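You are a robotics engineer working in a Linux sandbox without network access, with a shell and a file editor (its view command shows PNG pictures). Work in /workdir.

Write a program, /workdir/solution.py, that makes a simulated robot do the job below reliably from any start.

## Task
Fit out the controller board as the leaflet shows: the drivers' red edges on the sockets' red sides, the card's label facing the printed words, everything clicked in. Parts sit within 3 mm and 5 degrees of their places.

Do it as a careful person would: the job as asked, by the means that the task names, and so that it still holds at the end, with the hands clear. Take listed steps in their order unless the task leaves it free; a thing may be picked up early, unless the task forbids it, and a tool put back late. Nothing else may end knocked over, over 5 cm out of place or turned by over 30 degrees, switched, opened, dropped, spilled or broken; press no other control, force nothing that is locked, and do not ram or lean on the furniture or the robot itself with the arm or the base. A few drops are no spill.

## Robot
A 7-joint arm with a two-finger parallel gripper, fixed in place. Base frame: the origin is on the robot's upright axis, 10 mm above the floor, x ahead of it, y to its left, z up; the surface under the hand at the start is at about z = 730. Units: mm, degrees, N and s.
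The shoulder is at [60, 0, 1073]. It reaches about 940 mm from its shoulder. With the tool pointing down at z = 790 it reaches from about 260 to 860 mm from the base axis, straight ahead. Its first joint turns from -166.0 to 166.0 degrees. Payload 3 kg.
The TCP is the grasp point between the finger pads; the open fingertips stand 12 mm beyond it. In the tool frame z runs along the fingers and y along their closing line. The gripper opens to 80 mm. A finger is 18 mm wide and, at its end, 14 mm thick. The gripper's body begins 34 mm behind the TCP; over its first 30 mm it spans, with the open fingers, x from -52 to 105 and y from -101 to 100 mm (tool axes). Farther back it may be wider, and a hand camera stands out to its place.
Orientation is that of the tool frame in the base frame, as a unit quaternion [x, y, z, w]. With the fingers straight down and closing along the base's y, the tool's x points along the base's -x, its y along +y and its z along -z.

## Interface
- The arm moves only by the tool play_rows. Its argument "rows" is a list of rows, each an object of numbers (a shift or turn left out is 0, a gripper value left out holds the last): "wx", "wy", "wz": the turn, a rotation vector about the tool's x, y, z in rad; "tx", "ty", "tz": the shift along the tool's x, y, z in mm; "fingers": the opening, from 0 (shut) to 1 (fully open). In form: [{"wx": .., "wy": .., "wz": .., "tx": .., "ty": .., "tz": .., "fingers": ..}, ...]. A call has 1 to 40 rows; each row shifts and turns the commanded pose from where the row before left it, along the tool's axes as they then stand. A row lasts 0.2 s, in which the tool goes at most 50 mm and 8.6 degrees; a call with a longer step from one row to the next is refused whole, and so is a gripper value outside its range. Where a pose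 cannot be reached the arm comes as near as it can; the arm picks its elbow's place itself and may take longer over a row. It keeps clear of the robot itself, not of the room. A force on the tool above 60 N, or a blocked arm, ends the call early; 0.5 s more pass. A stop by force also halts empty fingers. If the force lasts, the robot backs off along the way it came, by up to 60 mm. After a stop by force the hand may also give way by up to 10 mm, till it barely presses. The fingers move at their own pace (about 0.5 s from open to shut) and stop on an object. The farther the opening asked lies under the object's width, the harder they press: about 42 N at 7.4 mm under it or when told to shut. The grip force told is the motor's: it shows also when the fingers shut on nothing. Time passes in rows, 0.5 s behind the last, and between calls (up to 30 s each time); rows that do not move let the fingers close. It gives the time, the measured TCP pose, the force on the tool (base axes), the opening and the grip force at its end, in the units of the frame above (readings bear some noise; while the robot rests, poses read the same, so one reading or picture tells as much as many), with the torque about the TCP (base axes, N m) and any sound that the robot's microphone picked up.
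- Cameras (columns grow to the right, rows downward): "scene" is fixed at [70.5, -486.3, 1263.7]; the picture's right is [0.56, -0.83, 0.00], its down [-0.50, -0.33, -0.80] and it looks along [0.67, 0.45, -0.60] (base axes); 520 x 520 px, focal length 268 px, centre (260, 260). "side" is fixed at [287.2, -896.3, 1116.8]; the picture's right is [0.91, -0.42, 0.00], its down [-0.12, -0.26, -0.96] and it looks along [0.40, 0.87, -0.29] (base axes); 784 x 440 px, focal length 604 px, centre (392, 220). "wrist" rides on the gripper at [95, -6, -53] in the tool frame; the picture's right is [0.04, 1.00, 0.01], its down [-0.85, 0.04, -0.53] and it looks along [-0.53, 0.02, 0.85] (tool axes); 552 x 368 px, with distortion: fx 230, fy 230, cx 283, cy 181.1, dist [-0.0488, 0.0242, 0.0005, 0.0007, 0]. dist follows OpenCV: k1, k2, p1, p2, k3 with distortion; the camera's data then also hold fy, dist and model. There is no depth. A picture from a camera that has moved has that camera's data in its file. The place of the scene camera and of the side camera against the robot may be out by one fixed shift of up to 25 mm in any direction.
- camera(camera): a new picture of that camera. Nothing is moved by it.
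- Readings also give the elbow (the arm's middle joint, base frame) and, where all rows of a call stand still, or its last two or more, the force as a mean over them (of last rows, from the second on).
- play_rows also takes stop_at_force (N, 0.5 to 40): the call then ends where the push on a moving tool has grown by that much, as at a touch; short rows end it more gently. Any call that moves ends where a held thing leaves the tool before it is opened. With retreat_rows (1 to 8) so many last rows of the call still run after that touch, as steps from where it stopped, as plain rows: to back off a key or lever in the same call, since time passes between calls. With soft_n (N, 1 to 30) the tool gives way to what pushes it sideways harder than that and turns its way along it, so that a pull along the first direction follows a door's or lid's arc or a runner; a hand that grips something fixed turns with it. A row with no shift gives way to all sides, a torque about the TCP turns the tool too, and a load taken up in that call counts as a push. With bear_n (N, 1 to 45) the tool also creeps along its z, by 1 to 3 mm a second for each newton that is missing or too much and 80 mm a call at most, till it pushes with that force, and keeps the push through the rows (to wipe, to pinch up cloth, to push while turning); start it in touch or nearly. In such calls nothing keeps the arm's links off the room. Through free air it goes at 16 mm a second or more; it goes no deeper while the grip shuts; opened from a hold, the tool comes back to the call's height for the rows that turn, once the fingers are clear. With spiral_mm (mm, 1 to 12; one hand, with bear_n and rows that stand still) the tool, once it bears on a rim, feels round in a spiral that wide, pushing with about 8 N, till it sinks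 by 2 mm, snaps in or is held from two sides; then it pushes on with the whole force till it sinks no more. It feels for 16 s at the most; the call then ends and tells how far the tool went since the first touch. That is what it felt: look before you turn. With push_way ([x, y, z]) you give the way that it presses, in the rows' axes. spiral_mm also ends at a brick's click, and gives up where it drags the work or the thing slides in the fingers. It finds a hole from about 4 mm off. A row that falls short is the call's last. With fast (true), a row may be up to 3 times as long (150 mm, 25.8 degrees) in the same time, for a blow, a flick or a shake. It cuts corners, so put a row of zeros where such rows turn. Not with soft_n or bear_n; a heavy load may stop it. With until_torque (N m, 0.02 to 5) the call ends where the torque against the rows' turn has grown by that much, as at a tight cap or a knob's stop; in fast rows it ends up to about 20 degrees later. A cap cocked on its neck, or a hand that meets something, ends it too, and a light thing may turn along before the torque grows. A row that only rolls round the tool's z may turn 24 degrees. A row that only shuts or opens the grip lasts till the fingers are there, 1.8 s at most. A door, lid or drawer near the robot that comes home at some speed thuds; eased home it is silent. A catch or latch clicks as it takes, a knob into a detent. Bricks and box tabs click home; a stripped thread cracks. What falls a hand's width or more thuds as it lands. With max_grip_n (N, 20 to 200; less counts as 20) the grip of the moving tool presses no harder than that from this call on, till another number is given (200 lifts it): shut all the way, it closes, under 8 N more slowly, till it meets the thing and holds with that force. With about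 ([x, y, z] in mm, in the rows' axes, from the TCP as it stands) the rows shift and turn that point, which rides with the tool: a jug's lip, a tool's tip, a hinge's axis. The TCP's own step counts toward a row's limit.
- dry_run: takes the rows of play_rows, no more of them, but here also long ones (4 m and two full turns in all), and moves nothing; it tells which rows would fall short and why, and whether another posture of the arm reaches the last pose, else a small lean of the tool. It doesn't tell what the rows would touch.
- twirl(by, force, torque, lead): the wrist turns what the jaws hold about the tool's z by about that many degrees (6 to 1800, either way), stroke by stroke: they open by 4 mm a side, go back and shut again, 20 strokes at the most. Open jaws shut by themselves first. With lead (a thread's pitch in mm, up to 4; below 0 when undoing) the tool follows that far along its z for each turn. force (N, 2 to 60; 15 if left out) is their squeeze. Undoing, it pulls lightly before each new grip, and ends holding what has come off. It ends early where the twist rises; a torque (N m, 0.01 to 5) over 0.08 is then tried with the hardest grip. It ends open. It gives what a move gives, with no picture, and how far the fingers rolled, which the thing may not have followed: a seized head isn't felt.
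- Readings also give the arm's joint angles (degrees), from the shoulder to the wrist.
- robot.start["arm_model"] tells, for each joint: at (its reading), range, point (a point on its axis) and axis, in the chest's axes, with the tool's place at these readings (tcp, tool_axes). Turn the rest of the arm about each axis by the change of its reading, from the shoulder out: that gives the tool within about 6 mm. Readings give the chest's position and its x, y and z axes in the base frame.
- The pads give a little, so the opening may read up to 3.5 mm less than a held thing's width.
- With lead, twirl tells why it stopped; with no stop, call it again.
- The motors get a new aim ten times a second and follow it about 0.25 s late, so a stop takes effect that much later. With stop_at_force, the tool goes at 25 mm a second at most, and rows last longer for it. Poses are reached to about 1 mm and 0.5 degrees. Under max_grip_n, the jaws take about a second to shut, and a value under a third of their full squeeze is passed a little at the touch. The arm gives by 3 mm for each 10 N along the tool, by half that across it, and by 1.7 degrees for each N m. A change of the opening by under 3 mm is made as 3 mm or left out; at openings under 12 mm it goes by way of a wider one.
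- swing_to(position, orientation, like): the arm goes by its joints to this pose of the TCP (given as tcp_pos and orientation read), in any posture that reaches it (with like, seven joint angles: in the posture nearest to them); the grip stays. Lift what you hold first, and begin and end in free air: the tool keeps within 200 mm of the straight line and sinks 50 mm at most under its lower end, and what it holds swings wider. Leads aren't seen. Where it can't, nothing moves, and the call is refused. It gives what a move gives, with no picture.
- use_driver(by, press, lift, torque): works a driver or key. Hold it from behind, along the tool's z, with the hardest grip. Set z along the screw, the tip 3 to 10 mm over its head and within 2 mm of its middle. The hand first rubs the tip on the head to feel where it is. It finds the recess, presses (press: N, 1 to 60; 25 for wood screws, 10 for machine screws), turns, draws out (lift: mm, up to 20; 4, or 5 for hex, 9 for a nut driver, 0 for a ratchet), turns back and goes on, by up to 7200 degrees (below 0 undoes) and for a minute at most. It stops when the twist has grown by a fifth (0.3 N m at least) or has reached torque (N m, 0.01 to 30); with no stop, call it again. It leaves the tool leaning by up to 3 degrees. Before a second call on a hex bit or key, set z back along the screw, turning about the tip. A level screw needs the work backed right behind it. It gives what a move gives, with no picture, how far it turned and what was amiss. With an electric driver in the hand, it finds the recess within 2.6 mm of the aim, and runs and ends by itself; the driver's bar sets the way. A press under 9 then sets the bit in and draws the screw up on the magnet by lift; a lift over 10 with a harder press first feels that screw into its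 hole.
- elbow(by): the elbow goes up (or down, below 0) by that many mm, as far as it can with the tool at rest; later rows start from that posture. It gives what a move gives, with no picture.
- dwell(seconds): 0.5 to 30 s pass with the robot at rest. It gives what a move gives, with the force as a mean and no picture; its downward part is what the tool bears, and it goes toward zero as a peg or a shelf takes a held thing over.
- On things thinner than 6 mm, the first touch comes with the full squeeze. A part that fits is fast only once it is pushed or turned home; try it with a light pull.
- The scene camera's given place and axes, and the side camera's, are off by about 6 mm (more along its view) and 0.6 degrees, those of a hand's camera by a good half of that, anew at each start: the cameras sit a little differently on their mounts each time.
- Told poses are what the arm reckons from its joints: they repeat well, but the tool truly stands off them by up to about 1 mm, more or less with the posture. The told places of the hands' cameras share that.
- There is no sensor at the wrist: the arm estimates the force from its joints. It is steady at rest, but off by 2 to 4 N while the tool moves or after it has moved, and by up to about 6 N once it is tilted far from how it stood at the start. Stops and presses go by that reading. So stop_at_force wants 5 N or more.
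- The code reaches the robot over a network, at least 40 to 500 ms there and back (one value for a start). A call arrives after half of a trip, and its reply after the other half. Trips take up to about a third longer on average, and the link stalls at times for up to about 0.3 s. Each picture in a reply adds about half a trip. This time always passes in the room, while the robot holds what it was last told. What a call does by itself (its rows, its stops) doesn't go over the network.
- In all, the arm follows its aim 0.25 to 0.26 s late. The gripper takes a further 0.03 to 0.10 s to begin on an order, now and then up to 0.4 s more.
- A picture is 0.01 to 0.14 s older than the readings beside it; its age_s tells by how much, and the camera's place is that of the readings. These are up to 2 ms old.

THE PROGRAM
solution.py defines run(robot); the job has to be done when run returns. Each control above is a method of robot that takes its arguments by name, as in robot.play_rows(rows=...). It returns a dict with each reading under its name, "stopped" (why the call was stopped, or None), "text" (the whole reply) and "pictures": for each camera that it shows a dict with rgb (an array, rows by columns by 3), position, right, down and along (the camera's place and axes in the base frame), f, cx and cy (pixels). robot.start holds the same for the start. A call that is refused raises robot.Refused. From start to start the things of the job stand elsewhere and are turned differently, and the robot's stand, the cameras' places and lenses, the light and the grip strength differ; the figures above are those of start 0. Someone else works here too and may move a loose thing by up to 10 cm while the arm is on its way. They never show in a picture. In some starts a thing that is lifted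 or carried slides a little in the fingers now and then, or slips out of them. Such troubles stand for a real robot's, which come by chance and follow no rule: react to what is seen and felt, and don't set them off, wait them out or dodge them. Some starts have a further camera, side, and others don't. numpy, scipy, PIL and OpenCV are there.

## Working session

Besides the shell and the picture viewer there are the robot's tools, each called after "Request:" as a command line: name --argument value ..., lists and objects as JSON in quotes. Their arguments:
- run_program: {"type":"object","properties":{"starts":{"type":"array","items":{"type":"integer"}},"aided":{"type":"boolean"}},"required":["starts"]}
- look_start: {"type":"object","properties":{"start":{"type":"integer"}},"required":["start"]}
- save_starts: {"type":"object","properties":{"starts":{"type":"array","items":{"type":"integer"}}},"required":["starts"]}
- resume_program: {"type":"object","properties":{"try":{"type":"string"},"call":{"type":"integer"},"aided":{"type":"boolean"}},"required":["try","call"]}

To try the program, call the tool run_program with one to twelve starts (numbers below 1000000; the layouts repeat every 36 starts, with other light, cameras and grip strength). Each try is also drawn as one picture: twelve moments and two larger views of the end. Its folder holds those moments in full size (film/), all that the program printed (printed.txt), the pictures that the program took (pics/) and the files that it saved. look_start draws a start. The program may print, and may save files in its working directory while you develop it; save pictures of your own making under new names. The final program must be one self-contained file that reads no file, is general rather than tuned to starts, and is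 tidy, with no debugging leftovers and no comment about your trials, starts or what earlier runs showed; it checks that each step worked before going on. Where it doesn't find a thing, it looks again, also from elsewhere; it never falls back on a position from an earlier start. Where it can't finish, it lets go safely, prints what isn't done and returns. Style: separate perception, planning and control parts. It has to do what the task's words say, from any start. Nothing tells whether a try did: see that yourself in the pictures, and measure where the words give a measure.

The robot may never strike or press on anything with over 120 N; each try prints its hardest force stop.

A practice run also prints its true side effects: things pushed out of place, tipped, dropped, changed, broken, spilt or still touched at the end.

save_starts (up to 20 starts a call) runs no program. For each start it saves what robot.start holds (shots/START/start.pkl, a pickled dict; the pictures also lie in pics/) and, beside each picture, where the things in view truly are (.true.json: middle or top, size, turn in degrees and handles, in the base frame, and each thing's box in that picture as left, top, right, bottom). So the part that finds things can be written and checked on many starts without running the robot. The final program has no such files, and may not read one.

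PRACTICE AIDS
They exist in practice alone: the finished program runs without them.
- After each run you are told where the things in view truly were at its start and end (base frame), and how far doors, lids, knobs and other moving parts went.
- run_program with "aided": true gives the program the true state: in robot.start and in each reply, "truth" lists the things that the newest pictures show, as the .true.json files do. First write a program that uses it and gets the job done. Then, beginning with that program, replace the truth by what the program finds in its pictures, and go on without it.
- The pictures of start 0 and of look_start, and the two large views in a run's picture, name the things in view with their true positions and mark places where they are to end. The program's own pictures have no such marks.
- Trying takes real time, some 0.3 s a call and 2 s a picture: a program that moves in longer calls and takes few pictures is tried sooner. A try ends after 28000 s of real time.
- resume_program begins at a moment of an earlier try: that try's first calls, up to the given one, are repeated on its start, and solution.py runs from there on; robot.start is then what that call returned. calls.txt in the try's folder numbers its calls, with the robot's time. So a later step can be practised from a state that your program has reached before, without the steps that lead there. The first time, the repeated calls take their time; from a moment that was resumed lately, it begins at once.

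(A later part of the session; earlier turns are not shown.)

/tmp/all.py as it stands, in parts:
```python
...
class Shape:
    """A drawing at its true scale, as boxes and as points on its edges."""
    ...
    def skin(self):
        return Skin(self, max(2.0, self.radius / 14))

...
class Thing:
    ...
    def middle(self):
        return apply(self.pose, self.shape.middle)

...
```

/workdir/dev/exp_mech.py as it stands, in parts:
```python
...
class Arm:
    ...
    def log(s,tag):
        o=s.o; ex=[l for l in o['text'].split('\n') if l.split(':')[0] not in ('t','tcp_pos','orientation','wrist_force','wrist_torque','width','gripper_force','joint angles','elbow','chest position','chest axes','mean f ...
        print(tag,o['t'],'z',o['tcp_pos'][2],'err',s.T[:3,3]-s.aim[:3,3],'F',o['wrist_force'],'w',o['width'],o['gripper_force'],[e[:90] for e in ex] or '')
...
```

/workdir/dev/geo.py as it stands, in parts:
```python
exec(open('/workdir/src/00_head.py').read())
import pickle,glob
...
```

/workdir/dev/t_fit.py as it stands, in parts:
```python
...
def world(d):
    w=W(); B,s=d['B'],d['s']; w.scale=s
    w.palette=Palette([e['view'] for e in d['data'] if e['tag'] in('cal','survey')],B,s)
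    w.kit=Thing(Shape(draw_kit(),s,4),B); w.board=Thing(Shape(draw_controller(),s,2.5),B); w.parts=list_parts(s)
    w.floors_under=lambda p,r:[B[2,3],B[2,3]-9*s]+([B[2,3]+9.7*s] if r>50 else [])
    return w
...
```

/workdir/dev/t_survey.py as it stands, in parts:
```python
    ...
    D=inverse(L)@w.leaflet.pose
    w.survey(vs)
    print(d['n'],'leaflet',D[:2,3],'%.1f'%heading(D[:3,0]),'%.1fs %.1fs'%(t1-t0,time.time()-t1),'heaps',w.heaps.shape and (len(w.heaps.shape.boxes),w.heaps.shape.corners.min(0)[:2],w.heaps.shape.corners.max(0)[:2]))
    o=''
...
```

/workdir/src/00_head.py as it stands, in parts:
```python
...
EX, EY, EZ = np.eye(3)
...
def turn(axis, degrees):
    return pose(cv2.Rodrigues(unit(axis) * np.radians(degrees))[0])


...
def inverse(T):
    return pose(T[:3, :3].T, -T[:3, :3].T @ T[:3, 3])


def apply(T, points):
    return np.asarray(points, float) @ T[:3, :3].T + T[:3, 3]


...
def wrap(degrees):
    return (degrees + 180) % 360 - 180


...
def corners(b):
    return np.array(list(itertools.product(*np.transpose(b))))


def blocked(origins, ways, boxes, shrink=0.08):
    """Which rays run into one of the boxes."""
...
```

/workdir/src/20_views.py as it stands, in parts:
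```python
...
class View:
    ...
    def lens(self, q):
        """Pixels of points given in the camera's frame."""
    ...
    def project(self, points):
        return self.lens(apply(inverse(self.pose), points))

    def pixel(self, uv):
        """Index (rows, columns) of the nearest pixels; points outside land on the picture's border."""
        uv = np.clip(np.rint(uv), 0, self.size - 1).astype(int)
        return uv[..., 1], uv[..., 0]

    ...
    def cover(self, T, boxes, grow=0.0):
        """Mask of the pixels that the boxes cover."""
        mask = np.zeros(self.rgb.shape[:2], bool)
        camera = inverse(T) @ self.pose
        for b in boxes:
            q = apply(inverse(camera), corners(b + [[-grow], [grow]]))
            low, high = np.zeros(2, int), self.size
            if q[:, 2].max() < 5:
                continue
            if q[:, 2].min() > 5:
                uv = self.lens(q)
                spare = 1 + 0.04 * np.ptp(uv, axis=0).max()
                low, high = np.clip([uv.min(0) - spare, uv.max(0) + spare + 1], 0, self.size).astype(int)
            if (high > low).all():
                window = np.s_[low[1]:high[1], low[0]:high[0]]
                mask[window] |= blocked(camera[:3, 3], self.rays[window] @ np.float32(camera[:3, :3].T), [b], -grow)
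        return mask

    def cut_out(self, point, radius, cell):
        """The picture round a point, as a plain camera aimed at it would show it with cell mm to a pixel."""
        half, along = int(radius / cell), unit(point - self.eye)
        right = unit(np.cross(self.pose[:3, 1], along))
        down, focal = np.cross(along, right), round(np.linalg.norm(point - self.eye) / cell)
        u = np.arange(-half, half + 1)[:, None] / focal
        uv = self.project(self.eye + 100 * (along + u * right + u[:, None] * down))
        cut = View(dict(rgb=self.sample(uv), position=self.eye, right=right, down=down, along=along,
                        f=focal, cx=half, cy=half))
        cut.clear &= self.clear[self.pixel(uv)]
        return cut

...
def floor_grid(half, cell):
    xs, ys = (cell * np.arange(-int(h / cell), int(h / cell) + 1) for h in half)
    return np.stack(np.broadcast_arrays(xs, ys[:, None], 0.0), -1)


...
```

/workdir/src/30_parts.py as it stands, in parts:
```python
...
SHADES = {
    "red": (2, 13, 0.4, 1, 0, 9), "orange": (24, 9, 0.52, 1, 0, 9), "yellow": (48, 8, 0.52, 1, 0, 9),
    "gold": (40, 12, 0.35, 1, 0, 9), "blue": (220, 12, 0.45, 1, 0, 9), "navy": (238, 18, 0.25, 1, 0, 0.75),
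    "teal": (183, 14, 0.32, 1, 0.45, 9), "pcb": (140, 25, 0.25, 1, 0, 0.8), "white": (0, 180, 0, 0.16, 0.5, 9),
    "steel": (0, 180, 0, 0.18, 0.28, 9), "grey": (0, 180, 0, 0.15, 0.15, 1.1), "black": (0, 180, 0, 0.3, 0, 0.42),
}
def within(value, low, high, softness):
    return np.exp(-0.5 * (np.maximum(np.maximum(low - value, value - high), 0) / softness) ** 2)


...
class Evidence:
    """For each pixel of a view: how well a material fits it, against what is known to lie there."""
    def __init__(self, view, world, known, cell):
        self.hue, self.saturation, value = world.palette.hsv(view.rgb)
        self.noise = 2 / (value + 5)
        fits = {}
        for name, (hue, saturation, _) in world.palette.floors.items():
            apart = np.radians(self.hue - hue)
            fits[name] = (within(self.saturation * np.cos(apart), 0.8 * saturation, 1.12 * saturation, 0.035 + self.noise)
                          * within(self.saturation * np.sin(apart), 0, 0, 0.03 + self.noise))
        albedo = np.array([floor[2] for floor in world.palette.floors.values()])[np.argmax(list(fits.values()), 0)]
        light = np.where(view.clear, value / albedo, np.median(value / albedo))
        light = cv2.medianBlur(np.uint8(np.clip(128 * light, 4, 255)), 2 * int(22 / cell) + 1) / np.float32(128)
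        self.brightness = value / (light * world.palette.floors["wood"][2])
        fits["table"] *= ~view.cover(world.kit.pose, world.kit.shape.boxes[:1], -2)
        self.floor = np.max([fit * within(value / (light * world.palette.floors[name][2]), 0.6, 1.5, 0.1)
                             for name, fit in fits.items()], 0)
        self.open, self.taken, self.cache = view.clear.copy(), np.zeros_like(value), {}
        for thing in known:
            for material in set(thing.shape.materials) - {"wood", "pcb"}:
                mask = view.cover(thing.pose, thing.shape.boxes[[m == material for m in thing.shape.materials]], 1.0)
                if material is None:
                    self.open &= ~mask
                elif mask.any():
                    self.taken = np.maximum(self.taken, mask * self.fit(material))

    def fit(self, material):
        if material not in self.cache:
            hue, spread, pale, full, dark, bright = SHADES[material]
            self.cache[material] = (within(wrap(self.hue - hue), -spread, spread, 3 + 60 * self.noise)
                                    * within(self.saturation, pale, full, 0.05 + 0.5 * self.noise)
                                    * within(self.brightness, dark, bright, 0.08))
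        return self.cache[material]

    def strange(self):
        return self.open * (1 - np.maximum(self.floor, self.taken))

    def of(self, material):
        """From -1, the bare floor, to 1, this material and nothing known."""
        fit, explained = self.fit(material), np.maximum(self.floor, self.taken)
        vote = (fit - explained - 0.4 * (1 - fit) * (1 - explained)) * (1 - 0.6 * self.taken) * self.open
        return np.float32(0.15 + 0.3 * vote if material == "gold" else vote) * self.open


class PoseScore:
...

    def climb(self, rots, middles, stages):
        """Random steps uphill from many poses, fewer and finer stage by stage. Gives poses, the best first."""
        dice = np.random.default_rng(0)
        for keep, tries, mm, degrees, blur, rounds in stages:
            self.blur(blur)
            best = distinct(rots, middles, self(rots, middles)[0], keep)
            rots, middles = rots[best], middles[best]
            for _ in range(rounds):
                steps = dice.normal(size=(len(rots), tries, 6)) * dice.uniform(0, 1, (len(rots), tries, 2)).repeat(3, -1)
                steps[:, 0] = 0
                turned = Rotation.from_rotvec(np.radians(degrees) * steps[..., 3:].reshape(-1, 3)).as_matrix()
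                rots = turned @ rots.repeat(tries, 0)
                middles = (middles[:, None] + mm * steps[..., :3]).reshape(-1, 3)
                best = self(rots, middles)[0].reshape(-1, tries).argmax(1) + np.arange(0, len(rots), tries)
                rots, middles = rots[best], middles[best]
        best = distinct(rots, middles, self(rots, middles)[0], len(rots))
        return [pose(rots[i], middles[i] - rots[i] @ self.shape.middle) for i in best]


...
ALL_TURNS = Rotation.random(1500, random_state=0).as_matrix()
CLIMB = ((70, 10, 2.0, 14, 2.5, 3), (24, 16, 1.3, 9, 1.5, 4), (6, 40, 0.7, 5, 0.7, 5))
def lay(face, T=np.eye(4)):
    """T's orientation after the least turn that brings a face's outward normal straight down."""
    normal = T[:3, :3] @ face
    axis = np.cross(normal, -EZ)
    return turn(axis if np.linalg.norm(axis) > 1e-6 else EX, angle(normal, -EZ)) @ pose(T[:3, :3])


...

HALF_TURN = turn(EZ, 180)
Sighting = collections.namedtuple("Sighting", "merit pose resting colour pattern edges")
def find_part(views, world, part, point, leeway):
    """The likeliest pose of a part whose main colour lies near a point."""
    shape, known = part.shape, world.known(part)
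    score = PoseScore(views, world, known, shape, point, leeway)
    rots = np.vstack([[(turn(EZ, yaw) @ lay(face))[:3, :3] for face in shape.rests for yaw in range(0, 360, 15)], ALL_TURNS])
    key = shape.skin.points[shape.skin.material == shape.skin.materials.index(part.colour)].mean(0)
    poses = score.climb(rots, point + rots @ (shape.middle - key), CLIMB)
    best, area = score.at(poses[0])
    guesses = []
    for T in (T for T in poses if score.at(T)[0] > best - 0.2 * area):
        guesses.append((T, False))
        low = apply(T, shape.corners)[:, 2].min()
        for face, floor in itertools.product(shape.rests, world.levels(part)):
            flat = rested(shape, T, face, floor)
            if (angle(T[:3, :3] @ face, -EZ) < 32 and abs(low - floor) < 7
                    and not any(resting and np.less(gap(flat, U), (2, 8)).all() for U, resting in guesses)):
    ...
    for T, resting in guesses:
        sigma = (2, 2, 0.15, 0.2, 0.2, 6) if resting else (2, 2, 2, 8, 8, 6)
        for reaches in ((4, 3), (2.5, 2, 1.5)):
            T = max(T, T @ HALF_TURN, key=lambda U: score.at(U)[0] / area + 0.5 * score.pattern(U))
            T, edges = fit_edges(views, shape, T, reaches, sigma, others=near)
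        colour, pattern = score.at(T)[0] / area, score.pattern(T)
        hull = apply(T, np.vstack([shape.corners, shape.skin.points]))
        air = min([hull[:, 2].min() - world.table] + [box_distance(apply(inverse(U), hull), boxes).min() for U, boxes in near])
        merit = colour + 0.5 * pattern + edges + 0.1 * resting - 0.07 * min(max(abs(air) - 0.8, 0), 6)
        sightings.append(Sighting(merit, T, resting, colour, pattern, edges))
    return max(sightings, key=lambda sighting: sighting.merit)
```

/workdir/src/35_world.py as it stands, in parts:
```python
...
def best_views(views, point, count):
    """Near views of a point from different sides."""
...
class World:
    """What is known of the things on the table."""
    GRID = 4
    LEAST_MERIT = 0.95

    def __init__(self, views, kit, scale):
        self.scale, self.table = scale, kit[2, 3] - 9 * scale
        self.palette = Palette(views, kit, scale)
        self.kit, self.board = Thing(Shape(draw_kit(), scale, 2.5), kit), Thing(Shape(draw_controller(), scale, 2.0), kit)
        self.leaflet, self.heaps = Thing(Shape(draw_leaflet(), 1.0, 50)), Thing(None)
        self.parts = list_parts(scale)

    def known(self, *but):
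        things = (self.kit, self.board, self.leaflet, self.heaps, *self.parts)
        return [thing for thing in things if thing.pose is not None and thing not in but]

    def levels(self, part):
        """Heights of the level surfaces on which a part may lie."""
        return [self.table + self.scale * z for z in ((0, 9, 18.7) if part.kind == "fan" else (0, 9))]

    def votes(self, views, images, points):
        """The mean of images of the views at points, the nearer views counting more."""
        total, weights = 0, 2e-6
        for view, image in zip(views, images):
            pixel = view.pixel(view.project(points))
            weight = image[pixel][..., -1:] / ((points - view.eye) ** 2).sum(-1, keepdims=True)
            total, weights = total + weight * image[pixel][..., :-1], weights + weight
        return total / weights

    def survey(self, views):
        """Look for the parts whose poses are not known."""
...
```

View /tmp/a.png

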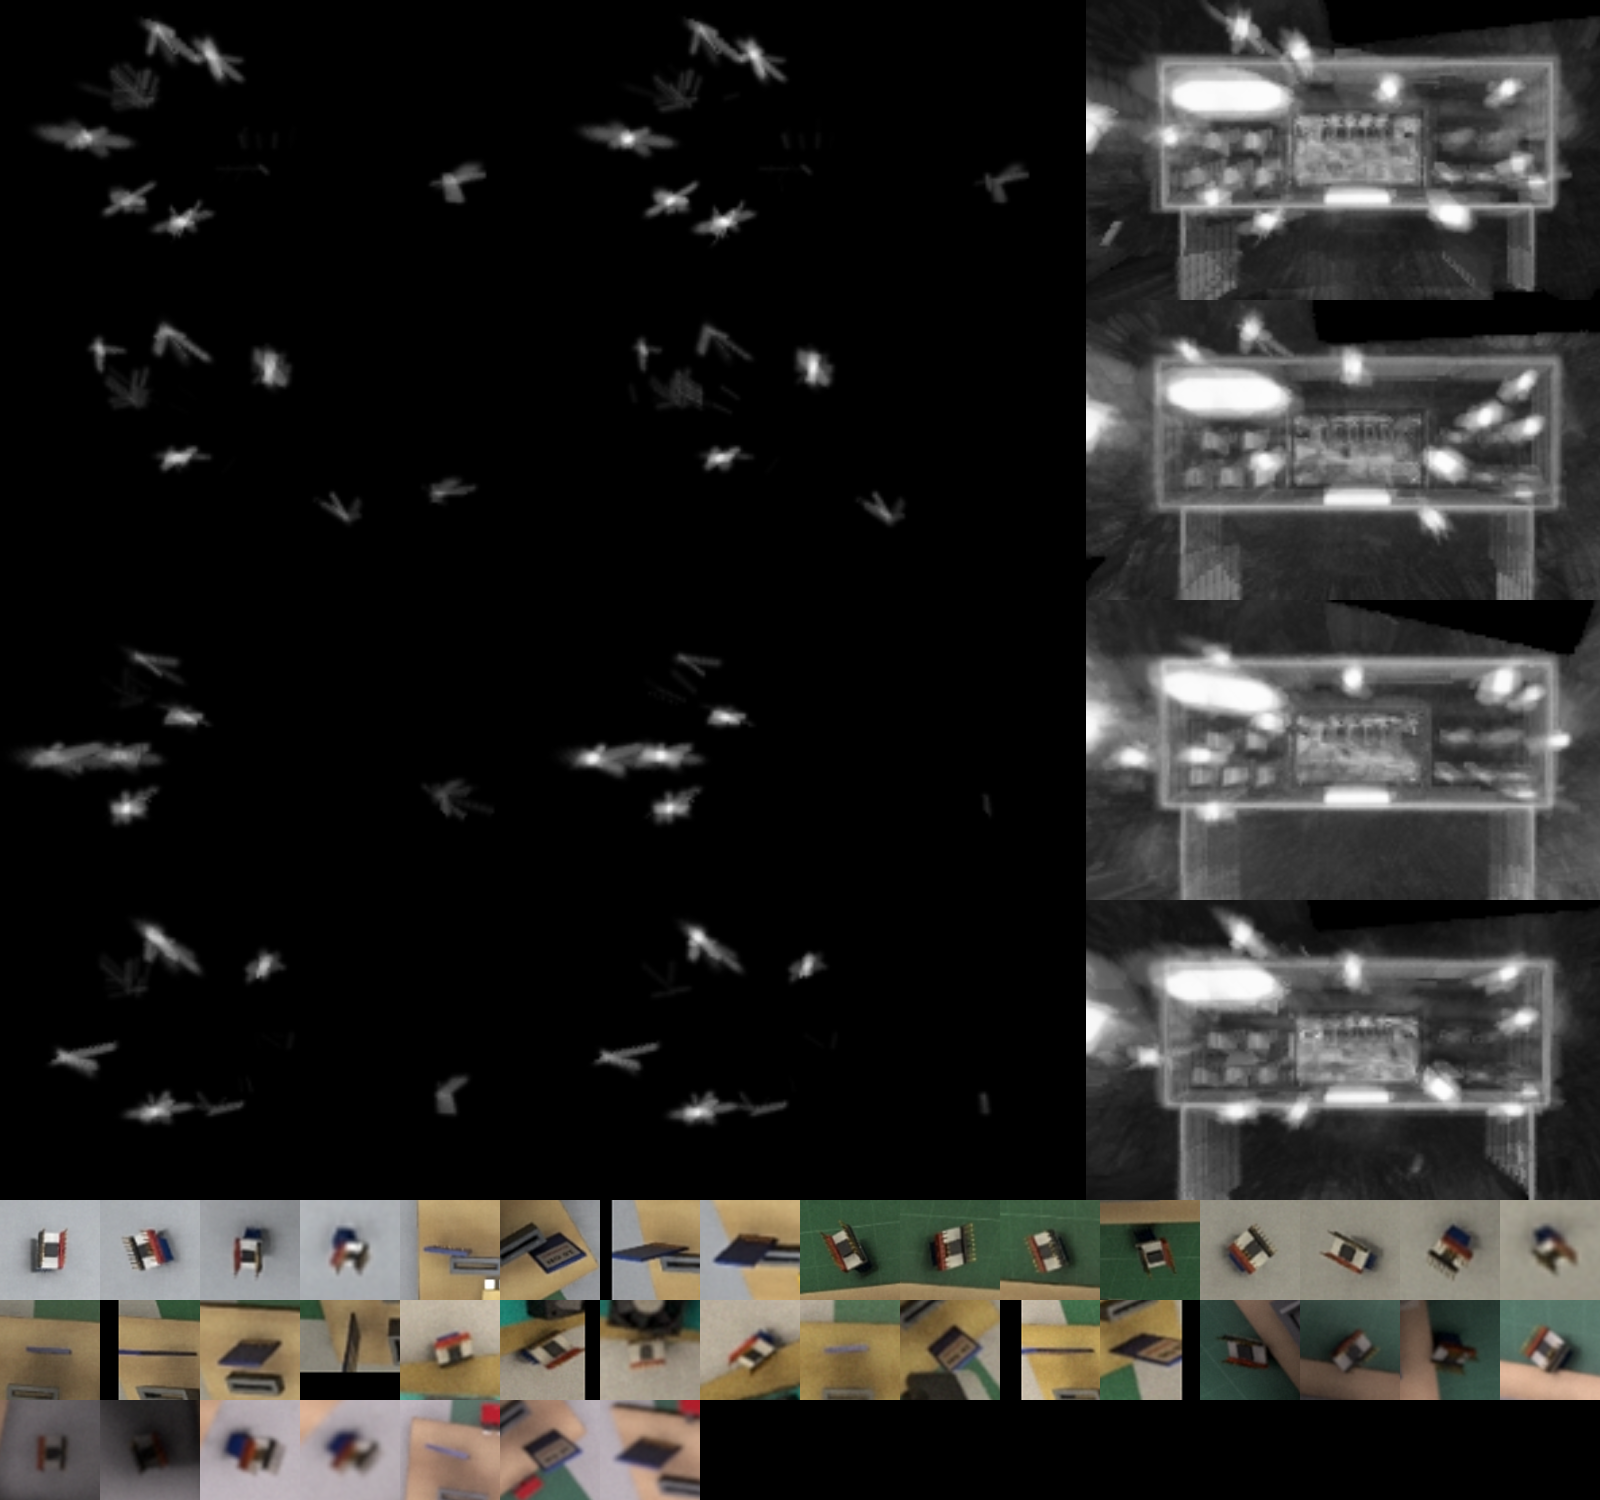

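```bash
cd /workdir && python3 - <<'E'
p='src/00_head.py'; s=open(p).read()
s=s.replace('''    return np.array(list(itertools.product(*np.transpose(b))))''','''    return np.asarray(b)[..., list(itertools.product((0, 1), repeat=3)), [0, 1, 2]]''')
open(p,'w').write(s)
p='src/20_views.py'; s=open(p).read()
old=s[s.index('        for b in boxes:\n            q = apply(inverse(camera)'):s.index('    def cut_out')]
s=s.replace(old,'''        q = apply(inverse(camera), corners(boxes + [[-grow], [grow]]))
        uv, ahead = self.lens(q), q[..., 2:] > 5
        spare = 1 + 0.04 * np.ptp(uv, axis=1).max(1, keepdims=True) + 1e5 * ~ahead.all(1)
        low, high = np.clip([uv.min(1) - spare, uv.max(1) + spare + 1], 0, self.size).astype(int)
        for i in np.flatnonzero((high > low).all(1) & ahead.any((1, 2))):
            window = np.s_[low[i, 1]:high[i, 1], low[i, 0]:high[i, 0]]
            mask[window] |= blocked(camera[:3, 3], cv2.transform(self.rays[window], camera[:3, :3]), boxes[[i]], -grow)
        return mask

''')
open(p,'w').write(s)
p='src/30_parts.py'; s=open(p).read()
s=s.replace('"navy": (238, 18, 0.25, 1, 0, 0.75)','"navy": (250, 32, -0.1, 1, 0, 0.5)')
old=s[s.index('        fits = {}\n'):s.index('        albedo =')]
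s=s.replace(old,'''        fits = {name: self.tinted(hue, 0, 0.8 * saturation, 1.12 * saturation)
                for name, (hue, saturation, _) in world.palette.floors.items()}
''')
old=s[s.index('    def fit(self, material)'):s.index('    def strange')]
s=s.replace(old,'''    def tinted(self, hue, spread, pale, full):
        apart = np.radians(np.maximum(np.abs(wrap(self.hue - np.float32(hue))) - spread, 0))
        return (within(self.saturation * np.cos(apart), pale, full, 0.04 + self.noise)
                * within(self.saturation * np.sin(apart), 0, 0, 0.03 + self.noise))

    def fit(self, material):
        if material not in self.cache:
            *tint, dark, bright = SHADES[material]
            bright = bright + (material == "navy") * 1.5 * self.saturation
            self.cache[material] = self.tinted(*tint) * within(self.brightness, dark, bright, 0.08)
        return self.cache[material]

''')
old=s[s.index('    rots = np.vstack([[(turn'):s.index('    best, area = score.at')]
s=s.replace(old,'''    poses = score.climb(*first_guesses(part, point, world.levels(part)), CLIMB)
''')
s=s.replace('''HALF_TURN =''','''def first_guesses(part, point, levels):
    """Turns and middles: the part turned any way with its main colour at the point, and resting near the point."""
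    shape = part.shape
    key = shape.skin.points[shape.skin.material == shape.skin.materials.index(part.colour)].mean(0)
    rots, middles = list(ALL_TURNS), list(point + ALL_TURNS @ (shape.middle - key))
    for face, yaw in itertools.product(shape.rests, range(0, 360, 20)):
        rot = (turn(EZ, yaw) @ lay(face))[:3, :3]
        height = ((shape.corners - shape.middle) @ face).max()
        for x, y, level in itertools.product((-5, 0, 5), (-5, 0, 5), levels):
            rots.append(rot)
            middles.append((point[0] + x, point[1] + y, level + height))
    return np.array(rots), np.array(middles)


HALF_TURN =''')
open(p,'w').write(s)
p='src/35_world.py'; s=open(p).read()
s=s[:s.index('    def votes(self')]+'''
class Survey:
    """Where, seen from many views, colours show that nothing known accounts for."""
    GRID = 4

    def __init__(self, views, world, colours):
        self.views, self.world = views, world
        self.floor = floor_grid((600, 330), self.GRID)
        self.points = apply(world.kit.pose, self.floor + np.arange(-6, 25, 5)[:, None, None, None] * EZ)
        self.layers, self.pixels, self.weights = [], [], []
        for view in views:
            evidence = Evidence(view, world, world.known(), (view.eye[2] - world.table) / view.focal[0])
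            layers = {colour: np.maximum(evidence.of(colour), 0) for colour in colours} | {None: evidence.strange()}
            self.layers.append({key: cv2.GaussianBlur(np.float32(layer), (0, 0), 2) for key, layer in layers.items()})
            self.pixels.append(np.int32(np.ravel_multi_index(view.pixel(view.project(self.points)), view.clear.shape)))
            self.weights.append(np.float32(evidence.open.flat[self.pixels[-1]] / ((self.points - view.eye) ** 2).sum(-1)))

    def votes(self, colour):
        return (sum(weight * layers[colour].ravel()[pixels] for layers, pixels, weight in zip(self.layers, self.pixels, self.weights))
                / (sum(self.weights) + 5e-6))

    def strike_out(self, thing):
        for view, layers in zip(self.views, self.layers):
            mask = view.cover(thing.pose, thing.shape.boxes, 7)
            for layer in layers.values():
                layer[mask] = 0

    def places(self, part, count):
        """The points where a part's colour shows most."""
        votes = self.votes(part.colour)
        flat = votes.max(0)
        labels, _ = ndimage.label(flat > 0.3)
        too_large = (np.bincount(labels.ravel())[labels] > 16 * (part.shape.radius / self.GRID) ** 2) & (labels > 0)
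        flat = ndimage.gaussian_filter(flat * ~ndimage.binary_dilation(too_large, iterations=2), 11 if part.kind == "fan" else 0.7)
        peaks = sorted(map(tuple, np.argwhere((flat == ndimage.maximum_filter(flat, 7)) & (flat > 0.02))), key=lambda at: -flat[at])
        return [self.points[3 if part.kind == "fan" else votes[:, row, column].argmax(), row, column] for row, column in peaks[:count]]

    def heaps(self):
        """Large unknown things, such as a cloth, as steps that rise toward their middle."""
        labels, _ = ndimage.label(ndimage.binary_opening(self.votes(None)[0] > 0.6, iterations=2))
        large = ndimage.binary_fill_holes((labels > 0) & (np.bincount(labels.ravel())[labels] * self.GRID ** 2 > 2500))
        inside, blocks = ndimage.distance_transform_edt(ndimage.binary_dilation(large, iterations=2)) * self.GRID, []
        for (depth, height), row in itertools.product(((0, 30), (14, 60), (30, 90)), range(0, len(inside), 3)):
            for (run,) in ndimage.find_objects(ndimage.label(inside[row] > depth)[0]):
                low, high = self.floor[row, run.start], self.floor[row, run.stop - 1]
                blocks.append((None, np.array([low - [2, 6, 9], high + [2, 6, height - 9]])))
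        return Thing(Shape((blocks, []), 1.0), self.world.kit.pose) if blocks else Thing(None)


SEARCH_ORDER = ("teal", "blue", "orange", "navy", "red", "yellow")
'''
s=s.replace('''    GRID = 4
    LEAST_MERIT = 0.95
''','')
open(p,'w').write(s)
p='dev/t_survey.py'; s=open(p).read()
s=s.replace("    w.survey(vs)\n",'''    sv=Survey(vs,w,SEARCH_ORDER); w.log=[]
    for part in sorted(w.parts,key=lambda p:(SEARCH_ORDER.index(p.colour),-p.shape.radius)):
        S=[]
        for point in sv.places(part,4):
            S.append(find_part(best_views(vs,point,4),w,part,point,8))
            if S[-1].merit>(1.4 if part.kind=='plug' else 1.05): break
        w.log.append((part,S)); b=max(S,key=lambda x:x.merit,default=None)
        if b and b.merit>.8: part.pose=b.pose; sv.strike_out(part)
        if part.kind=='fan': w.heaps=sv.heaps(); sv.strike_out(w.heaps)
''')
open(p,'w').write(s)
E
export OMP_NUM_THREADS=1 OPENBLAS_NUM_THREADS=1; (python3 dev/t_survey.py 0 1 4 5 6 >/tmp/o1 2>&1 & python3 dev/t_survey.py 7 8 9 10 12 13 >/tmp/o2 2>&1; wait); cat /tmp/o1 /tmp/o2
```

```text
0 leaflet [-6.6  -3.35] -0.1 1.0s 8.4s heaps (40, array([-530.,    2.]), array([-382.,  182.]))
     te:1.81 bl:1.47 bl:1.44 bl:1.43 bl:1.28 bl:1.46 or:1.80 or:1.76 na:0.84(287),1.14(385) re:1.92 ye:1.60
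2 leaflet [-0.13 -2.21] -0.3 1.0s 8.6s heaps (48, array([-558.,  -22.]), array([-378.,  182.]))
     te:2.01 bl:1.72 bl:1.58 bl:1.67 bl:1.46 bl:1.49 or:1.03(108),1.79 or:1.76 na:0.25(799),0.06(442),0.25(308),0.07(281) re:1.64(4) ye:2.01
8 leaflet [ 0.67 -3.66] 0.6 1.0s 7.3s heaps (19, array([-518.,    2.]), array([-402.,  110.]))
     te:2.09 bl:1.60 bl:1.52 bl:1.61 bl:1.46 bl:1.26 or:1.82 or:1.84 na:0.40(288),1.07(713) re:1.95 ye:1.67
9 leaflet [-4.32  1.1 ] -2.0 1.0s 8.8s heaps (26, array([-546.,  -10.]), array([-382.,  110.]))
     te:1.91 bl:1.32 bl:1.38 bl:1.25 bl:0.59(328),1.18 bl:0.59(328),1.12 or:1.51 or:1.40,1.02(594),0.99(490),0.86(450) na:0.67(372),0.66(389),0.73(220),0.39(381) re:1.53(5) ye:1.42
Traceback (most recent call last):
  File "/workdir/dev/t_survey.py", line 15, in <module>
    S.append(find_part(best_views(vs,point,4),w,part,point,8))
             ~~~~~~~~~^^^^^^^^^^^^^^^^^^^^^^^^^^^^^^^^^^^^^^^
  File "/tmp/all.py", line 789, in find_part
    poses = score.climb(*first_guesses(part, point, world.levels(part)), CLIMB)
  File "/tmp/all.py", line 733, in climb
    best = self(rots, middles)[0].reshape(-1, tries).argmax(1) + np.arange(0, len(rots), tries)
           ^^^^^^^^^^^^^^^^^^^^^^^^^^^^^^
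AttributeError: 'int' object has no attribute 'reshape'
Traceback (most recent call last):
  File "/workdir/dev/t_survey.py", line 15, in <module>
    S.append(find_part(best_views(vs,point,4),w,part,point,8))
             ~~~~~~~~~^^^^^^^^^^^^^^^^^^^^^^^^^^^^^^^^^^^^^^^
  File "/tmp/all.py", line 789, in find_part
    poses = score.climb(*first_guesses(part, point, world.levels(part)), CLIMB)
  File "/tmp/all.py", line 733, in climb
    best = self(rots, middles)[0].reshape(-1, tries).argmax(1) + np.arange(0, len(rots), tries)
           ^^^^^^^^^^^^^^^^^^^^^^^^^^^^^^
AttributeError: 'int' object has no attribute 'reshape'
```

```bash
cd /workdir && python3 - <<'E'
p='src/30_parts.py'; s=open(p).read()
s=s.replace('"navy": (250, 32, -0.1, 1, 0, 0.5)','"navy": (252, 34, 0.2, 1, 0, 0.9)')
s=s.replace('''            bright = bright + (material == "navy") * 1.5 * self.saturation
            self.cache[material] = self.tinted(*tint) * within(self.brightness, dark, bright, 0.08)
''','''            fit = self.tinted(*tint) * within(self.brightness, dark, bright, 0.08)
            self.cache[material] = np.maximum(fit, 0.55 * self.fit("black")) if material == "navy" else fit
''')
s=s.replace('''        albedo = np.array([floor[2]''','''        fits["wood"] *= view.cover(world.kit.pose, world.kit.shape.boxes[:1], 4)
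        fits["pcb"] *= view.cover(world.board.pose, world.board.shape.boxes[:1], 4)
        albedo = np.array([floor[2]''')
s=s.replace('''    def climb(self''','''    def spill(self, T, colour):
        """How much of a colour shows just outside the shape's outline."""
        rings = [cut.cover(T, self.shape.boxes, 5) & ~cut.cover(T, self.shape.boxes, 1.5) for cut in self.cuts]
        k = self.shape.skin.materials.index(colour)
        return sum((maps[k][ring] > 0.5).sum() for maps, ring in zip(self.sharp, rings)) / (np.sum(rings) + 1)

    def climb(self''')
s=s.replace('''        merit = colour + 0.5 * pattern + edges + 0.1 * resting - 0.07 * min(max(abs(air) - 0.8, 0), 6)
''','''        merit = (colour + 0.5 * pattern + edges + 0.1 * resting - 0.07 * np.clip(abs(air) - 0.8, 0, 6)
                 - 1.5 * score.spill(T, part.colour))
''')
open(p,'w').write(s)
p='src/35_world.py'; s=open(p).read()
s=s.replace("np.maximum(evidence.of(colour), 0)","np.clip(2 * evidence.of(colour) - 0.8, 0, 1)")
open(p,'w').write(s)
p='dev/t_survey.py'; s=open(p).read()
s=s.replace("            S.append(find_part(","            if len(best_views(vs,point,2))<2: continue\n            S.append(find_part(")
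open(p,'w').write(s)
E
export OMP_NUM_THREADS=1 OPENBLAS_NUM_THREADS=1; (python3 dev/t_survey.py 0 1 4 5 6 >/tmp/o1 2>&1 & python3 dev/t_survey.py 7 8 9 10 12 13 >/tmp/o2 2>&1; wait); cat /tmp/o1 /tmp/o2 | sed 's/array//g'
```

```text
0 leaflet [-6.6  -3.35] -0.1 1.0s 9.8s heaps (42, ([-534.,    2.]), ([-374.,  182.]))
     te:1.81 bl:1.47 bl:1.44 bl:1.43 bl:1.28 bl:1.46 or:1.81 or:1.76 na:1.32 re:1.92 ye:1.60
2 leaflet [-0.13 -2.21] -0.3 1.0s 9.1s heaps (48, ([-558.,  -22.]), ([-378.,  182.]))
     te:2.01 bl:1.74 bl:1.58 bl:1.67 bl:1.46 bl:1.49 or:1.01(108),1.78 or:1.76 na:0.16(800),1.23 re:1.53 ye:2.03
8 leaflet [ 0.67 -3.66] 0.6 1.0s 7.8s heaps (39, ([-530.,  -10.]), ([-382.,  182.]))
     te:2.10 bl:1.61 bl:1.54 bl:1.61 bl:1.47 bl:1.29 or:1.82 or:1.84 na:1.20 re:1.98 ye:1.67
9 leaflet [-4.32  1.1 ] -2.0 1.1s 8.4s heaps (29, ([-546.,  -22.]), ([-382.,  122.]))
     te:1.91 bl:1.32 bl:1.40 bl:1.29 bl:1.18 bl:1.12 or:1.51 or:1.40 na:0.73(425),0.40(376),0.39(388) re:1.54(5) ye:1.44
10 leaflet [-3.88 -3.95] -0.8 1.0s 7.6s heaps (47, ([-550.,  -22.]), ([-374.,  182.]))
     te:2.09 bl:1.64 bl:1.44 bl:1.31 bl:1.35 bl:1.29 or:1.73 or:1.76 na:1.16 re:1.84 ye:1.68
12 leaflet [-0.92 -0.26] -2.0 1.0s 11.3s heaps (55, ([-602.,  -34.]), ([-374.,  194.]))
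     te:2.07 bl:1.69 bl:1.60 bl:1.43 bl:1.48 bl:1.44 or:0.95(234),1.78 or:1.69 na:-0.04(342),1.44 re:2.01 ye:1.77
13 leaflet [ 0.94 -3.6 ] -0.4 1.0s 9.2s heaps (54, ([-602.,  -22.]), ([-378.,  194.]))
     te:2.18 bl:1.63 bl:1.76 bl:1.68 bl:1.51 bl:1.37 or:1.05(126),1.49 or:1.54 na:1.58 re:1.94 ye:1.77
16 leaflet [ 1.47 -2.37] -0.2 1.0s 8.0s heaps (54, ([-602.,  -22.]), ([-374.,  182.]))
     te:1.87 bl:1.52 bl:1.61 bl:1.31 bl:1.32 bl:0.17(314),0.18(278),1.16 or:1.59 or:1.75 na:0.12(326) re:1.81 ye:1.74
19 leaflet [-4.37 -4.49] 0.1 1.0s 8.8s heaps (54, ([-602.,  -22.]), ([-382.,  194.]))
     te:2.04 bl:1.40 bl:1.47 bl:1.28 bl:1.39 bl:1.22 or:0.91(99),1.76 or:1.51 na:1.19 re:1.66 ye:1.38
33 leaflet [-2.67 -5.54] -0.9 1.0s 7.7s heaps (55, ([-602.,  -34.]), ([-378.,  194.]))
     te:2.02 bl:1.16 bl:1.49 bl:1.36 bl:1.16 bl:1.18 or:1.70 or:1.50 na:1.27 re:1.63(6) ye:1.70
34 leaflet [-0.09 -4.94] 1.3 1.0s 8.8s heaps (56, ([-578.,  -34.]), ([-382.,  194.]))
     te:2.15 bl:1.23 bl:1.42 bl:1.37 bl:1.38 bl:1.30 or:0.80(443),1.75 or:1.82 na:1.51 re:1.95 ye:1.90
```

```bash
cd /workdir && sed -n 1,110p dev/exp_mech.py | cut -c1-220; ls runs | head -40; grep -h -i -m12 -E "push|snap" runs/014*/printed.txt | cut -c1-260
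```

```text
"""Fit out the printer controller board: five drivers, two fuses, the card, two plugs, the fan.

The file has five parts: geometry, the kit's drawings, perception, planning and control.
Lengths are mm, angles degrees; poses are 4 x 4 matrices in the base frame unless named otherwise.
"""
import itertools

import cv2
import numpy as np
from scipy import ndimage
from scipy.spatial.transform import Rotation

# ======================================================================================
# Geometry
# ======================================================================================

EX, EY, EZ = np.eye(3)


def unit(v):
    v = np.asarray(v, float)
    return v / np.maximum(np.linalg.norm(v, axis=-1, keepdims=True), 1e-12)


def pose(rot=None, at=(0, 0, 0)):
    T = np.eye(4)
    if rot is not None:
        T[:3, :3] = rot
    T[:3, 3] = at
    return T


def shift(*at):
    return pose(at=at if len(at) == 3 else at[0])


def turn(axis, degrees):
    return pose(cv2.Rodrigues(unit(axis) * np.radians(degrees))[0])


def twist(step):
    """The pose of a small step: three shifts and a rotation vector (rad)."""
    return pose(cv2.Rodrigues(np.array(step[3:6], float))[0], step[:3])


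def inverse(T):
    return pose(T[:3, :3].T, -T[:3, :3].T @ T[:3, 3])


def apply(T, points):
    return np.asarray(points, float) @ T[:3, :3].T + T[:3, 3]


def rotvec(rot):
    return Rotation.from_matrix(rot[:3, :3]).as_rotvec()


def gap(A, B):
    """Distance and angle between two poses."""
    cos = (np.trace(A[:3, :3].T @ B[:3, :3]) - 1) / 2
    return np.linalg.norm(A[:3, 3] - B[:3, 3]), np.degrees(np.arccos(np.clip(cos, -1, 1)))


def angle(a, b):
    return np.degrees(np.arccos(np.clip(unit(a) @ unit(b), -1, 1)))


def heading(v):
    return np.degrees(np.arctan2(v[1], v[0]))


def wrap(degrees):
    return (degrees + 180) % 360 - 180


def box(size, z, x=0.0, y=0.0):
    """An axis-parallel box as [low corner, high corner], from its footprint and its z range."""
    return np.array([[x - size[0] / 2, y - size[1] / 2, z[0]], [x + size[0] / 2, y + size[1] / 2, z[1]]], float)


def corners(b):
    return np.array(list(itertools.product(*np.transpose(b))))


def blocked(origins, ways, boxes, shrink=0.08):
    """Which rays run into one of the boxes."""
    hit = np.zeros(np.broadcast_shapes(np.shape(origins), np.shape(ways))[:-1], bool)
    slope = 1 / np.where(np.abs(ways) < 1e-9, 1e-9, ways)
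    for low, high in boxes:
        a, b = (low + shrink - origins) * slope, (high - shrink - origins) * slope
        hit |= np.maximum(a, b).min(-1) > np.maximum(np.minimum(a, b).max(-1), 0)
    return hit


def box_distance(points, boxes):
    """Signed distance of each point to the nearest of the boxes."""
    boxes = np.asarray(boxes)
    d = np.abs(points[..., None, :] - boxes.mean(1)) - (boxes[:, 1] - boxes[:, 0]) / 2
    return (np.linalg.norm(np.maximum(d, 0), axis=-1) + np.minimum(d.max(-1), 0)).min(-1)


def loop(points):
    points = np.asarray(points, float)
    return list(zip(points, np.roll(points, -1, 0)))


def rim(size, z, x=0.0, y=0.0):
    return loop([(x + a * size[0] / 2, y + b * size[1] / 2, z) for a, b in ((-1, -1), (1, -1), (1, 1), (-1, 1))])


002_start1
004_start0
005_start0
006_start0
007_start0
008_start0
009_start0
010_start0
011_start0
012_start0
013_start0
014_start0
015_start0
016_start0
017_start0
018_start0
019_start0
020_start0
020_start2
021_start10
021_start12
021_start13
021_start16
021_start19
021_start27
021_start3
021_start33
021_start34
021_start5
021_start8
021_start9
h-18.0 54.7 z 773.5 err [ 0.93 -0.26 10.44] F [-4.6, -0.5, 24.4] w 11.9 41.8 ['heard: snap']
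h-12.0 79.6 z 796.3 err [-0.16  1.28  5.47] F [-3.5, 0.3, 14.6] w 38.9 42.2 ['heard: snap']
```

```bash
cd /workdir && sed -n 120,191p dev/exp_mech.py | cut -c1-240; grep -h -B7 "snap" runs/013*/printed.txt runs/014*/printed.txt | cut -c1-200 | tail -42
```

```text
import pickle,time
np.set_printoptions(precision=2,suppress=True,linewidth=200)
DOWN=pose(np.diag([-1.,1,-1]))
def hand(at,yaw,tilt=0): return shift(at)@turn(EZ,yaw)@DOWN@turn(EY,-tilt)
def hyaw(T):
    az=heading(T[:3,3]-[60,0,0]); return az+45+wrap(heading(T[:3,1])-90-az-45)
class Arm:
    def __init__(s,robot):
        s.r=robot; s.take(robot.start); s.aim=s.T.copy()
    def take(s,o):
        s.o=o; s.T=pose(Rotation.from_quat(o['orientation']).as_matrix(),o['tcp_pos']); s.F=np.array(o['wrist_force']); return o
    def path(s,A,B,step=40,deg=7):
        ya,yb=hyaw(A),hyaw(B); a=turn(EZ,-ya)[:3,:3]@A[:3,:3]; b=turn(EZ,-yb)[:3,:3]@B[:3,:3]; w=rotvec(a.T@b)
        n=max(1,int(np.ceil(max(np.linalg.norm(B[:3,3]-A[:3,3])/step,np.hypot(yb-ya,np.degrees(np.linalg.norm(w)))/deg))))
        return [pose(turn(EZ,ya+(yb-ya)*f)[:3,:3]@a@cv2.Rodrigues(w*f)[0],A[:3,3]+f*(B[:3,3]-A[:3,3])) for f in np.arange(1,n+1)/n]
    def go(s,*Ts,step=40,fingers=None,tag='',still=0,**k):
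        ps=[s.aim]
        for T in Ts: ps+=s.path(ps[-1],T,step)
        ps+=[ps[-1]]*still
        for T in ps: assert angle(T[:3,2],-EZ)<66 and apply(T,[[95,0,-50],[109,0,-69.5],[-52,0,-47]])[:,2].min()>731.5,T
        rows=[dict(zip('tx ty tz wx wy wz'.split(),[*(D:=inverse(A)@B)[:3,3],*rotvec(D)])) for A,B in zip(ps,ps[1:])]
        if fingers is not None: rows[0]['fingers']=fingers/80
        for i in range(0,len(rows),40): o=s.take(s.r.play_rows(rows=rows[i:i+40],**k))
        s.aim=ps[-1].copy(); s.log(tag)
        assert (not o['stopped'] or tag[:1]=='h') and 'out of reach' not in o['text']
        if o['stopped'] or 'bear_n' in k: s.aim[2,3]=s.T[2,3]
        return o
    def log(s,tag):
        o=s.o; ex=[l for l in o['text'].split('\n') if l.split(':')[0] not in ('t','tcp_pos','orientation','wrist_force','wrist_torque','width','gripper_force','joint angles','elbow','chest position','chest axes','mean force') and not l.sta
        print(tag,o['t'],'z',o['tcp_pos'][2],'err',s.T[:3,3]-s.aim[:3,3],'F',o['wrist_force'],'w',o['width'],o['gripper_force'],[e[:90] for e in ex] or '')
    def grip(s,w,tag='grip',**k):
        s.take(s.r.play_rows(rows=[dict(fingers=w/80)],**k)); s.log(tag)
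    def shot(s,name,cam='wrist'):
        o=s.r.camera(camera=cam)
        pickle.dump(dict(o,arm=(s.T[:3,3],s.T[:3,:3])),open(name+'.pkl','wb'))
        return o
def up(T,h): return shift(0,0,h)@T
S=0.994; BOARD=shift(620.32,-115.92,739.71)@turn(EZ,-84.36)
def W(*p): return apply(BOARD,np.array(p)*S)
def truth(o,name):
    for t in o['truth'] if isinstance(o['truth'],list) else o['truth']['things']:
        if name in t['name']: print('   TRUE',t['name'],t['centre'],t.get('yaw'),t.get('tilt'),t.get('foot_top_z'))
def run(robot):
    a=Arm(robot); TZ=730.7
    def pick(G,w,tag):
        a.go(up(a.aim,max(0,850-a.aim[2,3])),up(G,850-G[2,3]),up(G,25),fingers=w,tag='pre'); a.go(G,step=8,tag='down'); a.grip(0); assert a.o['width']>1
    def carry(G,h=3): a.go(up(a.aim,850-a.aim[2,3]),up(G,850-G[2,3]),up(G,25),up(G,h+5),up(G,h),tag='carry')
    def push(I,name,hs):
        for h in hs:
            a.go(up(I,h),tag=f'h{h}')
            if a.F[2]>45 or 'heard' in a.o['text']: break
        a.shot(name+'3'); a.go(up(I,a.T[2,3]-I[2,3]))
    def stage(P,G,h):
        H=inverse(G)@P; c=W(0,-210,0); G=turn(EZ,95.64-heading(P[:3,2]))@G; G[:3,3]=[c[0],c[1],TZ+h]; carry(G,0); return G@H
    def right(P,at,left=0):
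        P2=turn(np.cross(P[:3,2],EZ),angle(P[:3,2],EZ)-left)@P; P2[:3,3]=at; return P2
    # plug
    P=shift(555.04,-269.28,746.21)@turn(EZ,-116)@turn(EX,90)@turn(EZ,180)
    c=apply(P,[0,0,7]); G=hand([c[0],c[1],739.7+14],-26); pick(G,42,'f'); P=stage(P,G,14); a.grip(42)
    G=hand([0,0,0],95.64,-54); G=shift(np.r_[apply(P,[0,0,7])[:2],TZ+3]-apply(G,[-9,0,12]))@G
    a.go(up(a.aim,40),up(G,40),G,step=10,tag='tilt'); a.shot('plug0'); a.grip(0); H=inverse(G)@P
    P2=right(P,[P[0,3],P[1,3],TZ+8]); G=P2@inverse(H); print('tilt',angle(G[:3,2],-EZ),G[2,3]-TZ)
    a.go(up(a.aim,30),up(G,30),up(G,5),step=10); a.shot('plug1'); a.go(G,step=2,tag='set'); a.grip(42); a.go(up(G,30)); truth(a.shot('plug2'),'four')
    G=P2@hand([0,0,15],180); a.go(up(G,30),G,step=10,fingers=24); a.grip(0)
    I=hand(W(66,-28,18.6+8+15),95.64); print('front',(I@inverse(G)@P2)[:3,1]); carry(I,2); a.shot('plug2b'); push(I,'plug',np.arange(0,-35,-1.5))
    a.grip(24); a.go(up(I,40)); truth(a.shot('plug4'),'four')
    # fan
    P=pose(Rotation.from_matrix([[-.626,-.78,.01],[.776,-.624,-.094],[.08,-.05,.995]]).as_matrix(),[688.51,106.68,750.47])
    G=P@shift(0,0,13.5)@DOWN; pick(G,60,'n')
    I=hand(W(0,24,46+4+13.5),95.64); carry(I,3); a.shot('fan2b'); push(I,'fan',np.arange(1.5,-35,-1.5))
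    a.grip(60); a.go(up(I,40)); truth(a.shot('fan4'),'fan')
    print(' '*3000)
pre 4.1 z 798.5 err [ 0.42 -0.06  0.8 ] F [0.1, -0.1, 1.6] w 13.9 0.1 
down 5.7 z 772.8 err [0.32 0.04 0.1 ] F [-0.3, -1.1, 1.8] w 13.9 0.1 
grip 6.9 z 773.0 err [0.42 0.14 0.3 ] F [-0.4, -1.2, 2.0] w 1.2 42.4 
carry 10.2 z 798.6 err [0.08 0.76 0.43] F [-1.5, 0.6, 1.7] w 1.2 42.0 
card 12.4 z 782.4 err [0.38 0.26 3.23] F [-3.7, 1.0, 9.0] w 1.2 41.8 ['heard: snap']
--
h-7.5 61.5 z 777.6 err [0.29 0.24 6.52] F [-3.9, -0.8, 17.5] w 4.1 41.8 
h-9.0 62.5 z 777.4 err [0.39 0.24 7.82] F [-5.1, -0.8, 20.2] w 4.1 42.0 
h-10.5 63.6 z 777.2 err [0.39 0.24 9.12] F [-5.6, -0.6, 22.5] w 4.1 41.6 
h-12.0 64.6 z 776.0 err [0.69 0.44 9.42] F [-6.2, -0.9, 23.8] w 4.1 41.8 
h-13.5 65.5 z 775.8 err [ 0.79  0.44 10.72] F [-7.9, -0.4, 28.2] w 4.1 41.8 
h-15.0 66.5 z 775.5 err [ 0.79  0.34 11.92] F [-6.4, 0.5, 29.9] w 4.1 42.1 
h-16.5 67.6 z 775.2 err [ 0.69  0.34 13.12] F [-7.9, 0.9, 33.5] w 4.1 42.2 
h-18.0 68.8 z 772.4 err [ 0.69  0.34 11.82] F [-2.5, 0.0, 5.7] w 4.1 42.1 ['heard: snap', 'stops so far: 1, the hardest at 60 N', 'stopped in row 1: the force on the tool passed its limit at 60 N (the
--
h-7.5 47.5 z 779.7 err [0.23 0.24 6.14] F [-5.3, 1.3, 15.9] w 11.9 41.9 
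h-9.0 48.6 z 779.7 err [0.23 0.24 7.64] F [-5.0, 0.3, 17.9] w 11.9 42.2 
h-10.5 49.6 z 779.1 err [0.33 0.04 8.54] F [-6.3, 0.5, 21.4] w 11.9 42.8 
h-12.0 50.6 z 778.0 err [ 0.73 -0.16  8.94] F [-5.9, 0.0, 22.8] w 11.9 41.5 
h-13.5 51.7 z 778.0 err [ 0.73 -0.16 10.44] F [-5.3, 1.2, 24.6] w 11.9 42.4 
h-15.0 52.7 z 777.8 err [ 0.83 -0.16 11.74] F [-5.9, 1.7, 26.4] w 11.9 42.0 
h-16.5 53.7 z 777.3 err [ 0.73 -0.06 12.74] F [-6.9, 1.9, 28.9] w 11.9 42.3 
h-18.0 54.7 z 773.5 err [ 0.93 -0.26 10.44] F [-4.6, -0.5, 24.4] w 11.9 41.8 ['heard: snap']
--
h-1.5 72.4 z 802.6 err [-0.56  1.18  1.27] F [-0.2, 1.2, 3.0] w 38.9 42.1 
h-3.0 73.4 z 800.0 err [-0.66  1.28  0.17] F [0.1, 0.2, 1.3] w 38.9 41.4 
h-4.5 74.4 z 799.1 err [-0.46  1.08  0.77] F [0.1, -0.6, 1.3] w 38.9 42.1 
h-6.0 75.5 z 797.9 err [-0.36  0.98  1.07] F [0.4, -0.4, 2.6] w 38.9 41.9 
h-7.5 76.5 z 797.6 err [-0.26  0.98  2.27] F [0.3, -0.4, 6.2] w 38.9 42.0 
h-9.0 77.5 z 797.5 err [-0.16  1.08  3.67] F [-0.6, 0.0, 8.4] w 38.9 42.0 
h-10.5 78.5 z 797.2 err [0.04 1.08 4.87] F [-1.6, 0.0, 10.4] w 38.9 41.9 
h-12.0 79.6 z 796.3 err [-0.16  1.28  5.47] F [-3.5, 0.3, 14.6] w 38.9 42.2 ['heard: snap']
```

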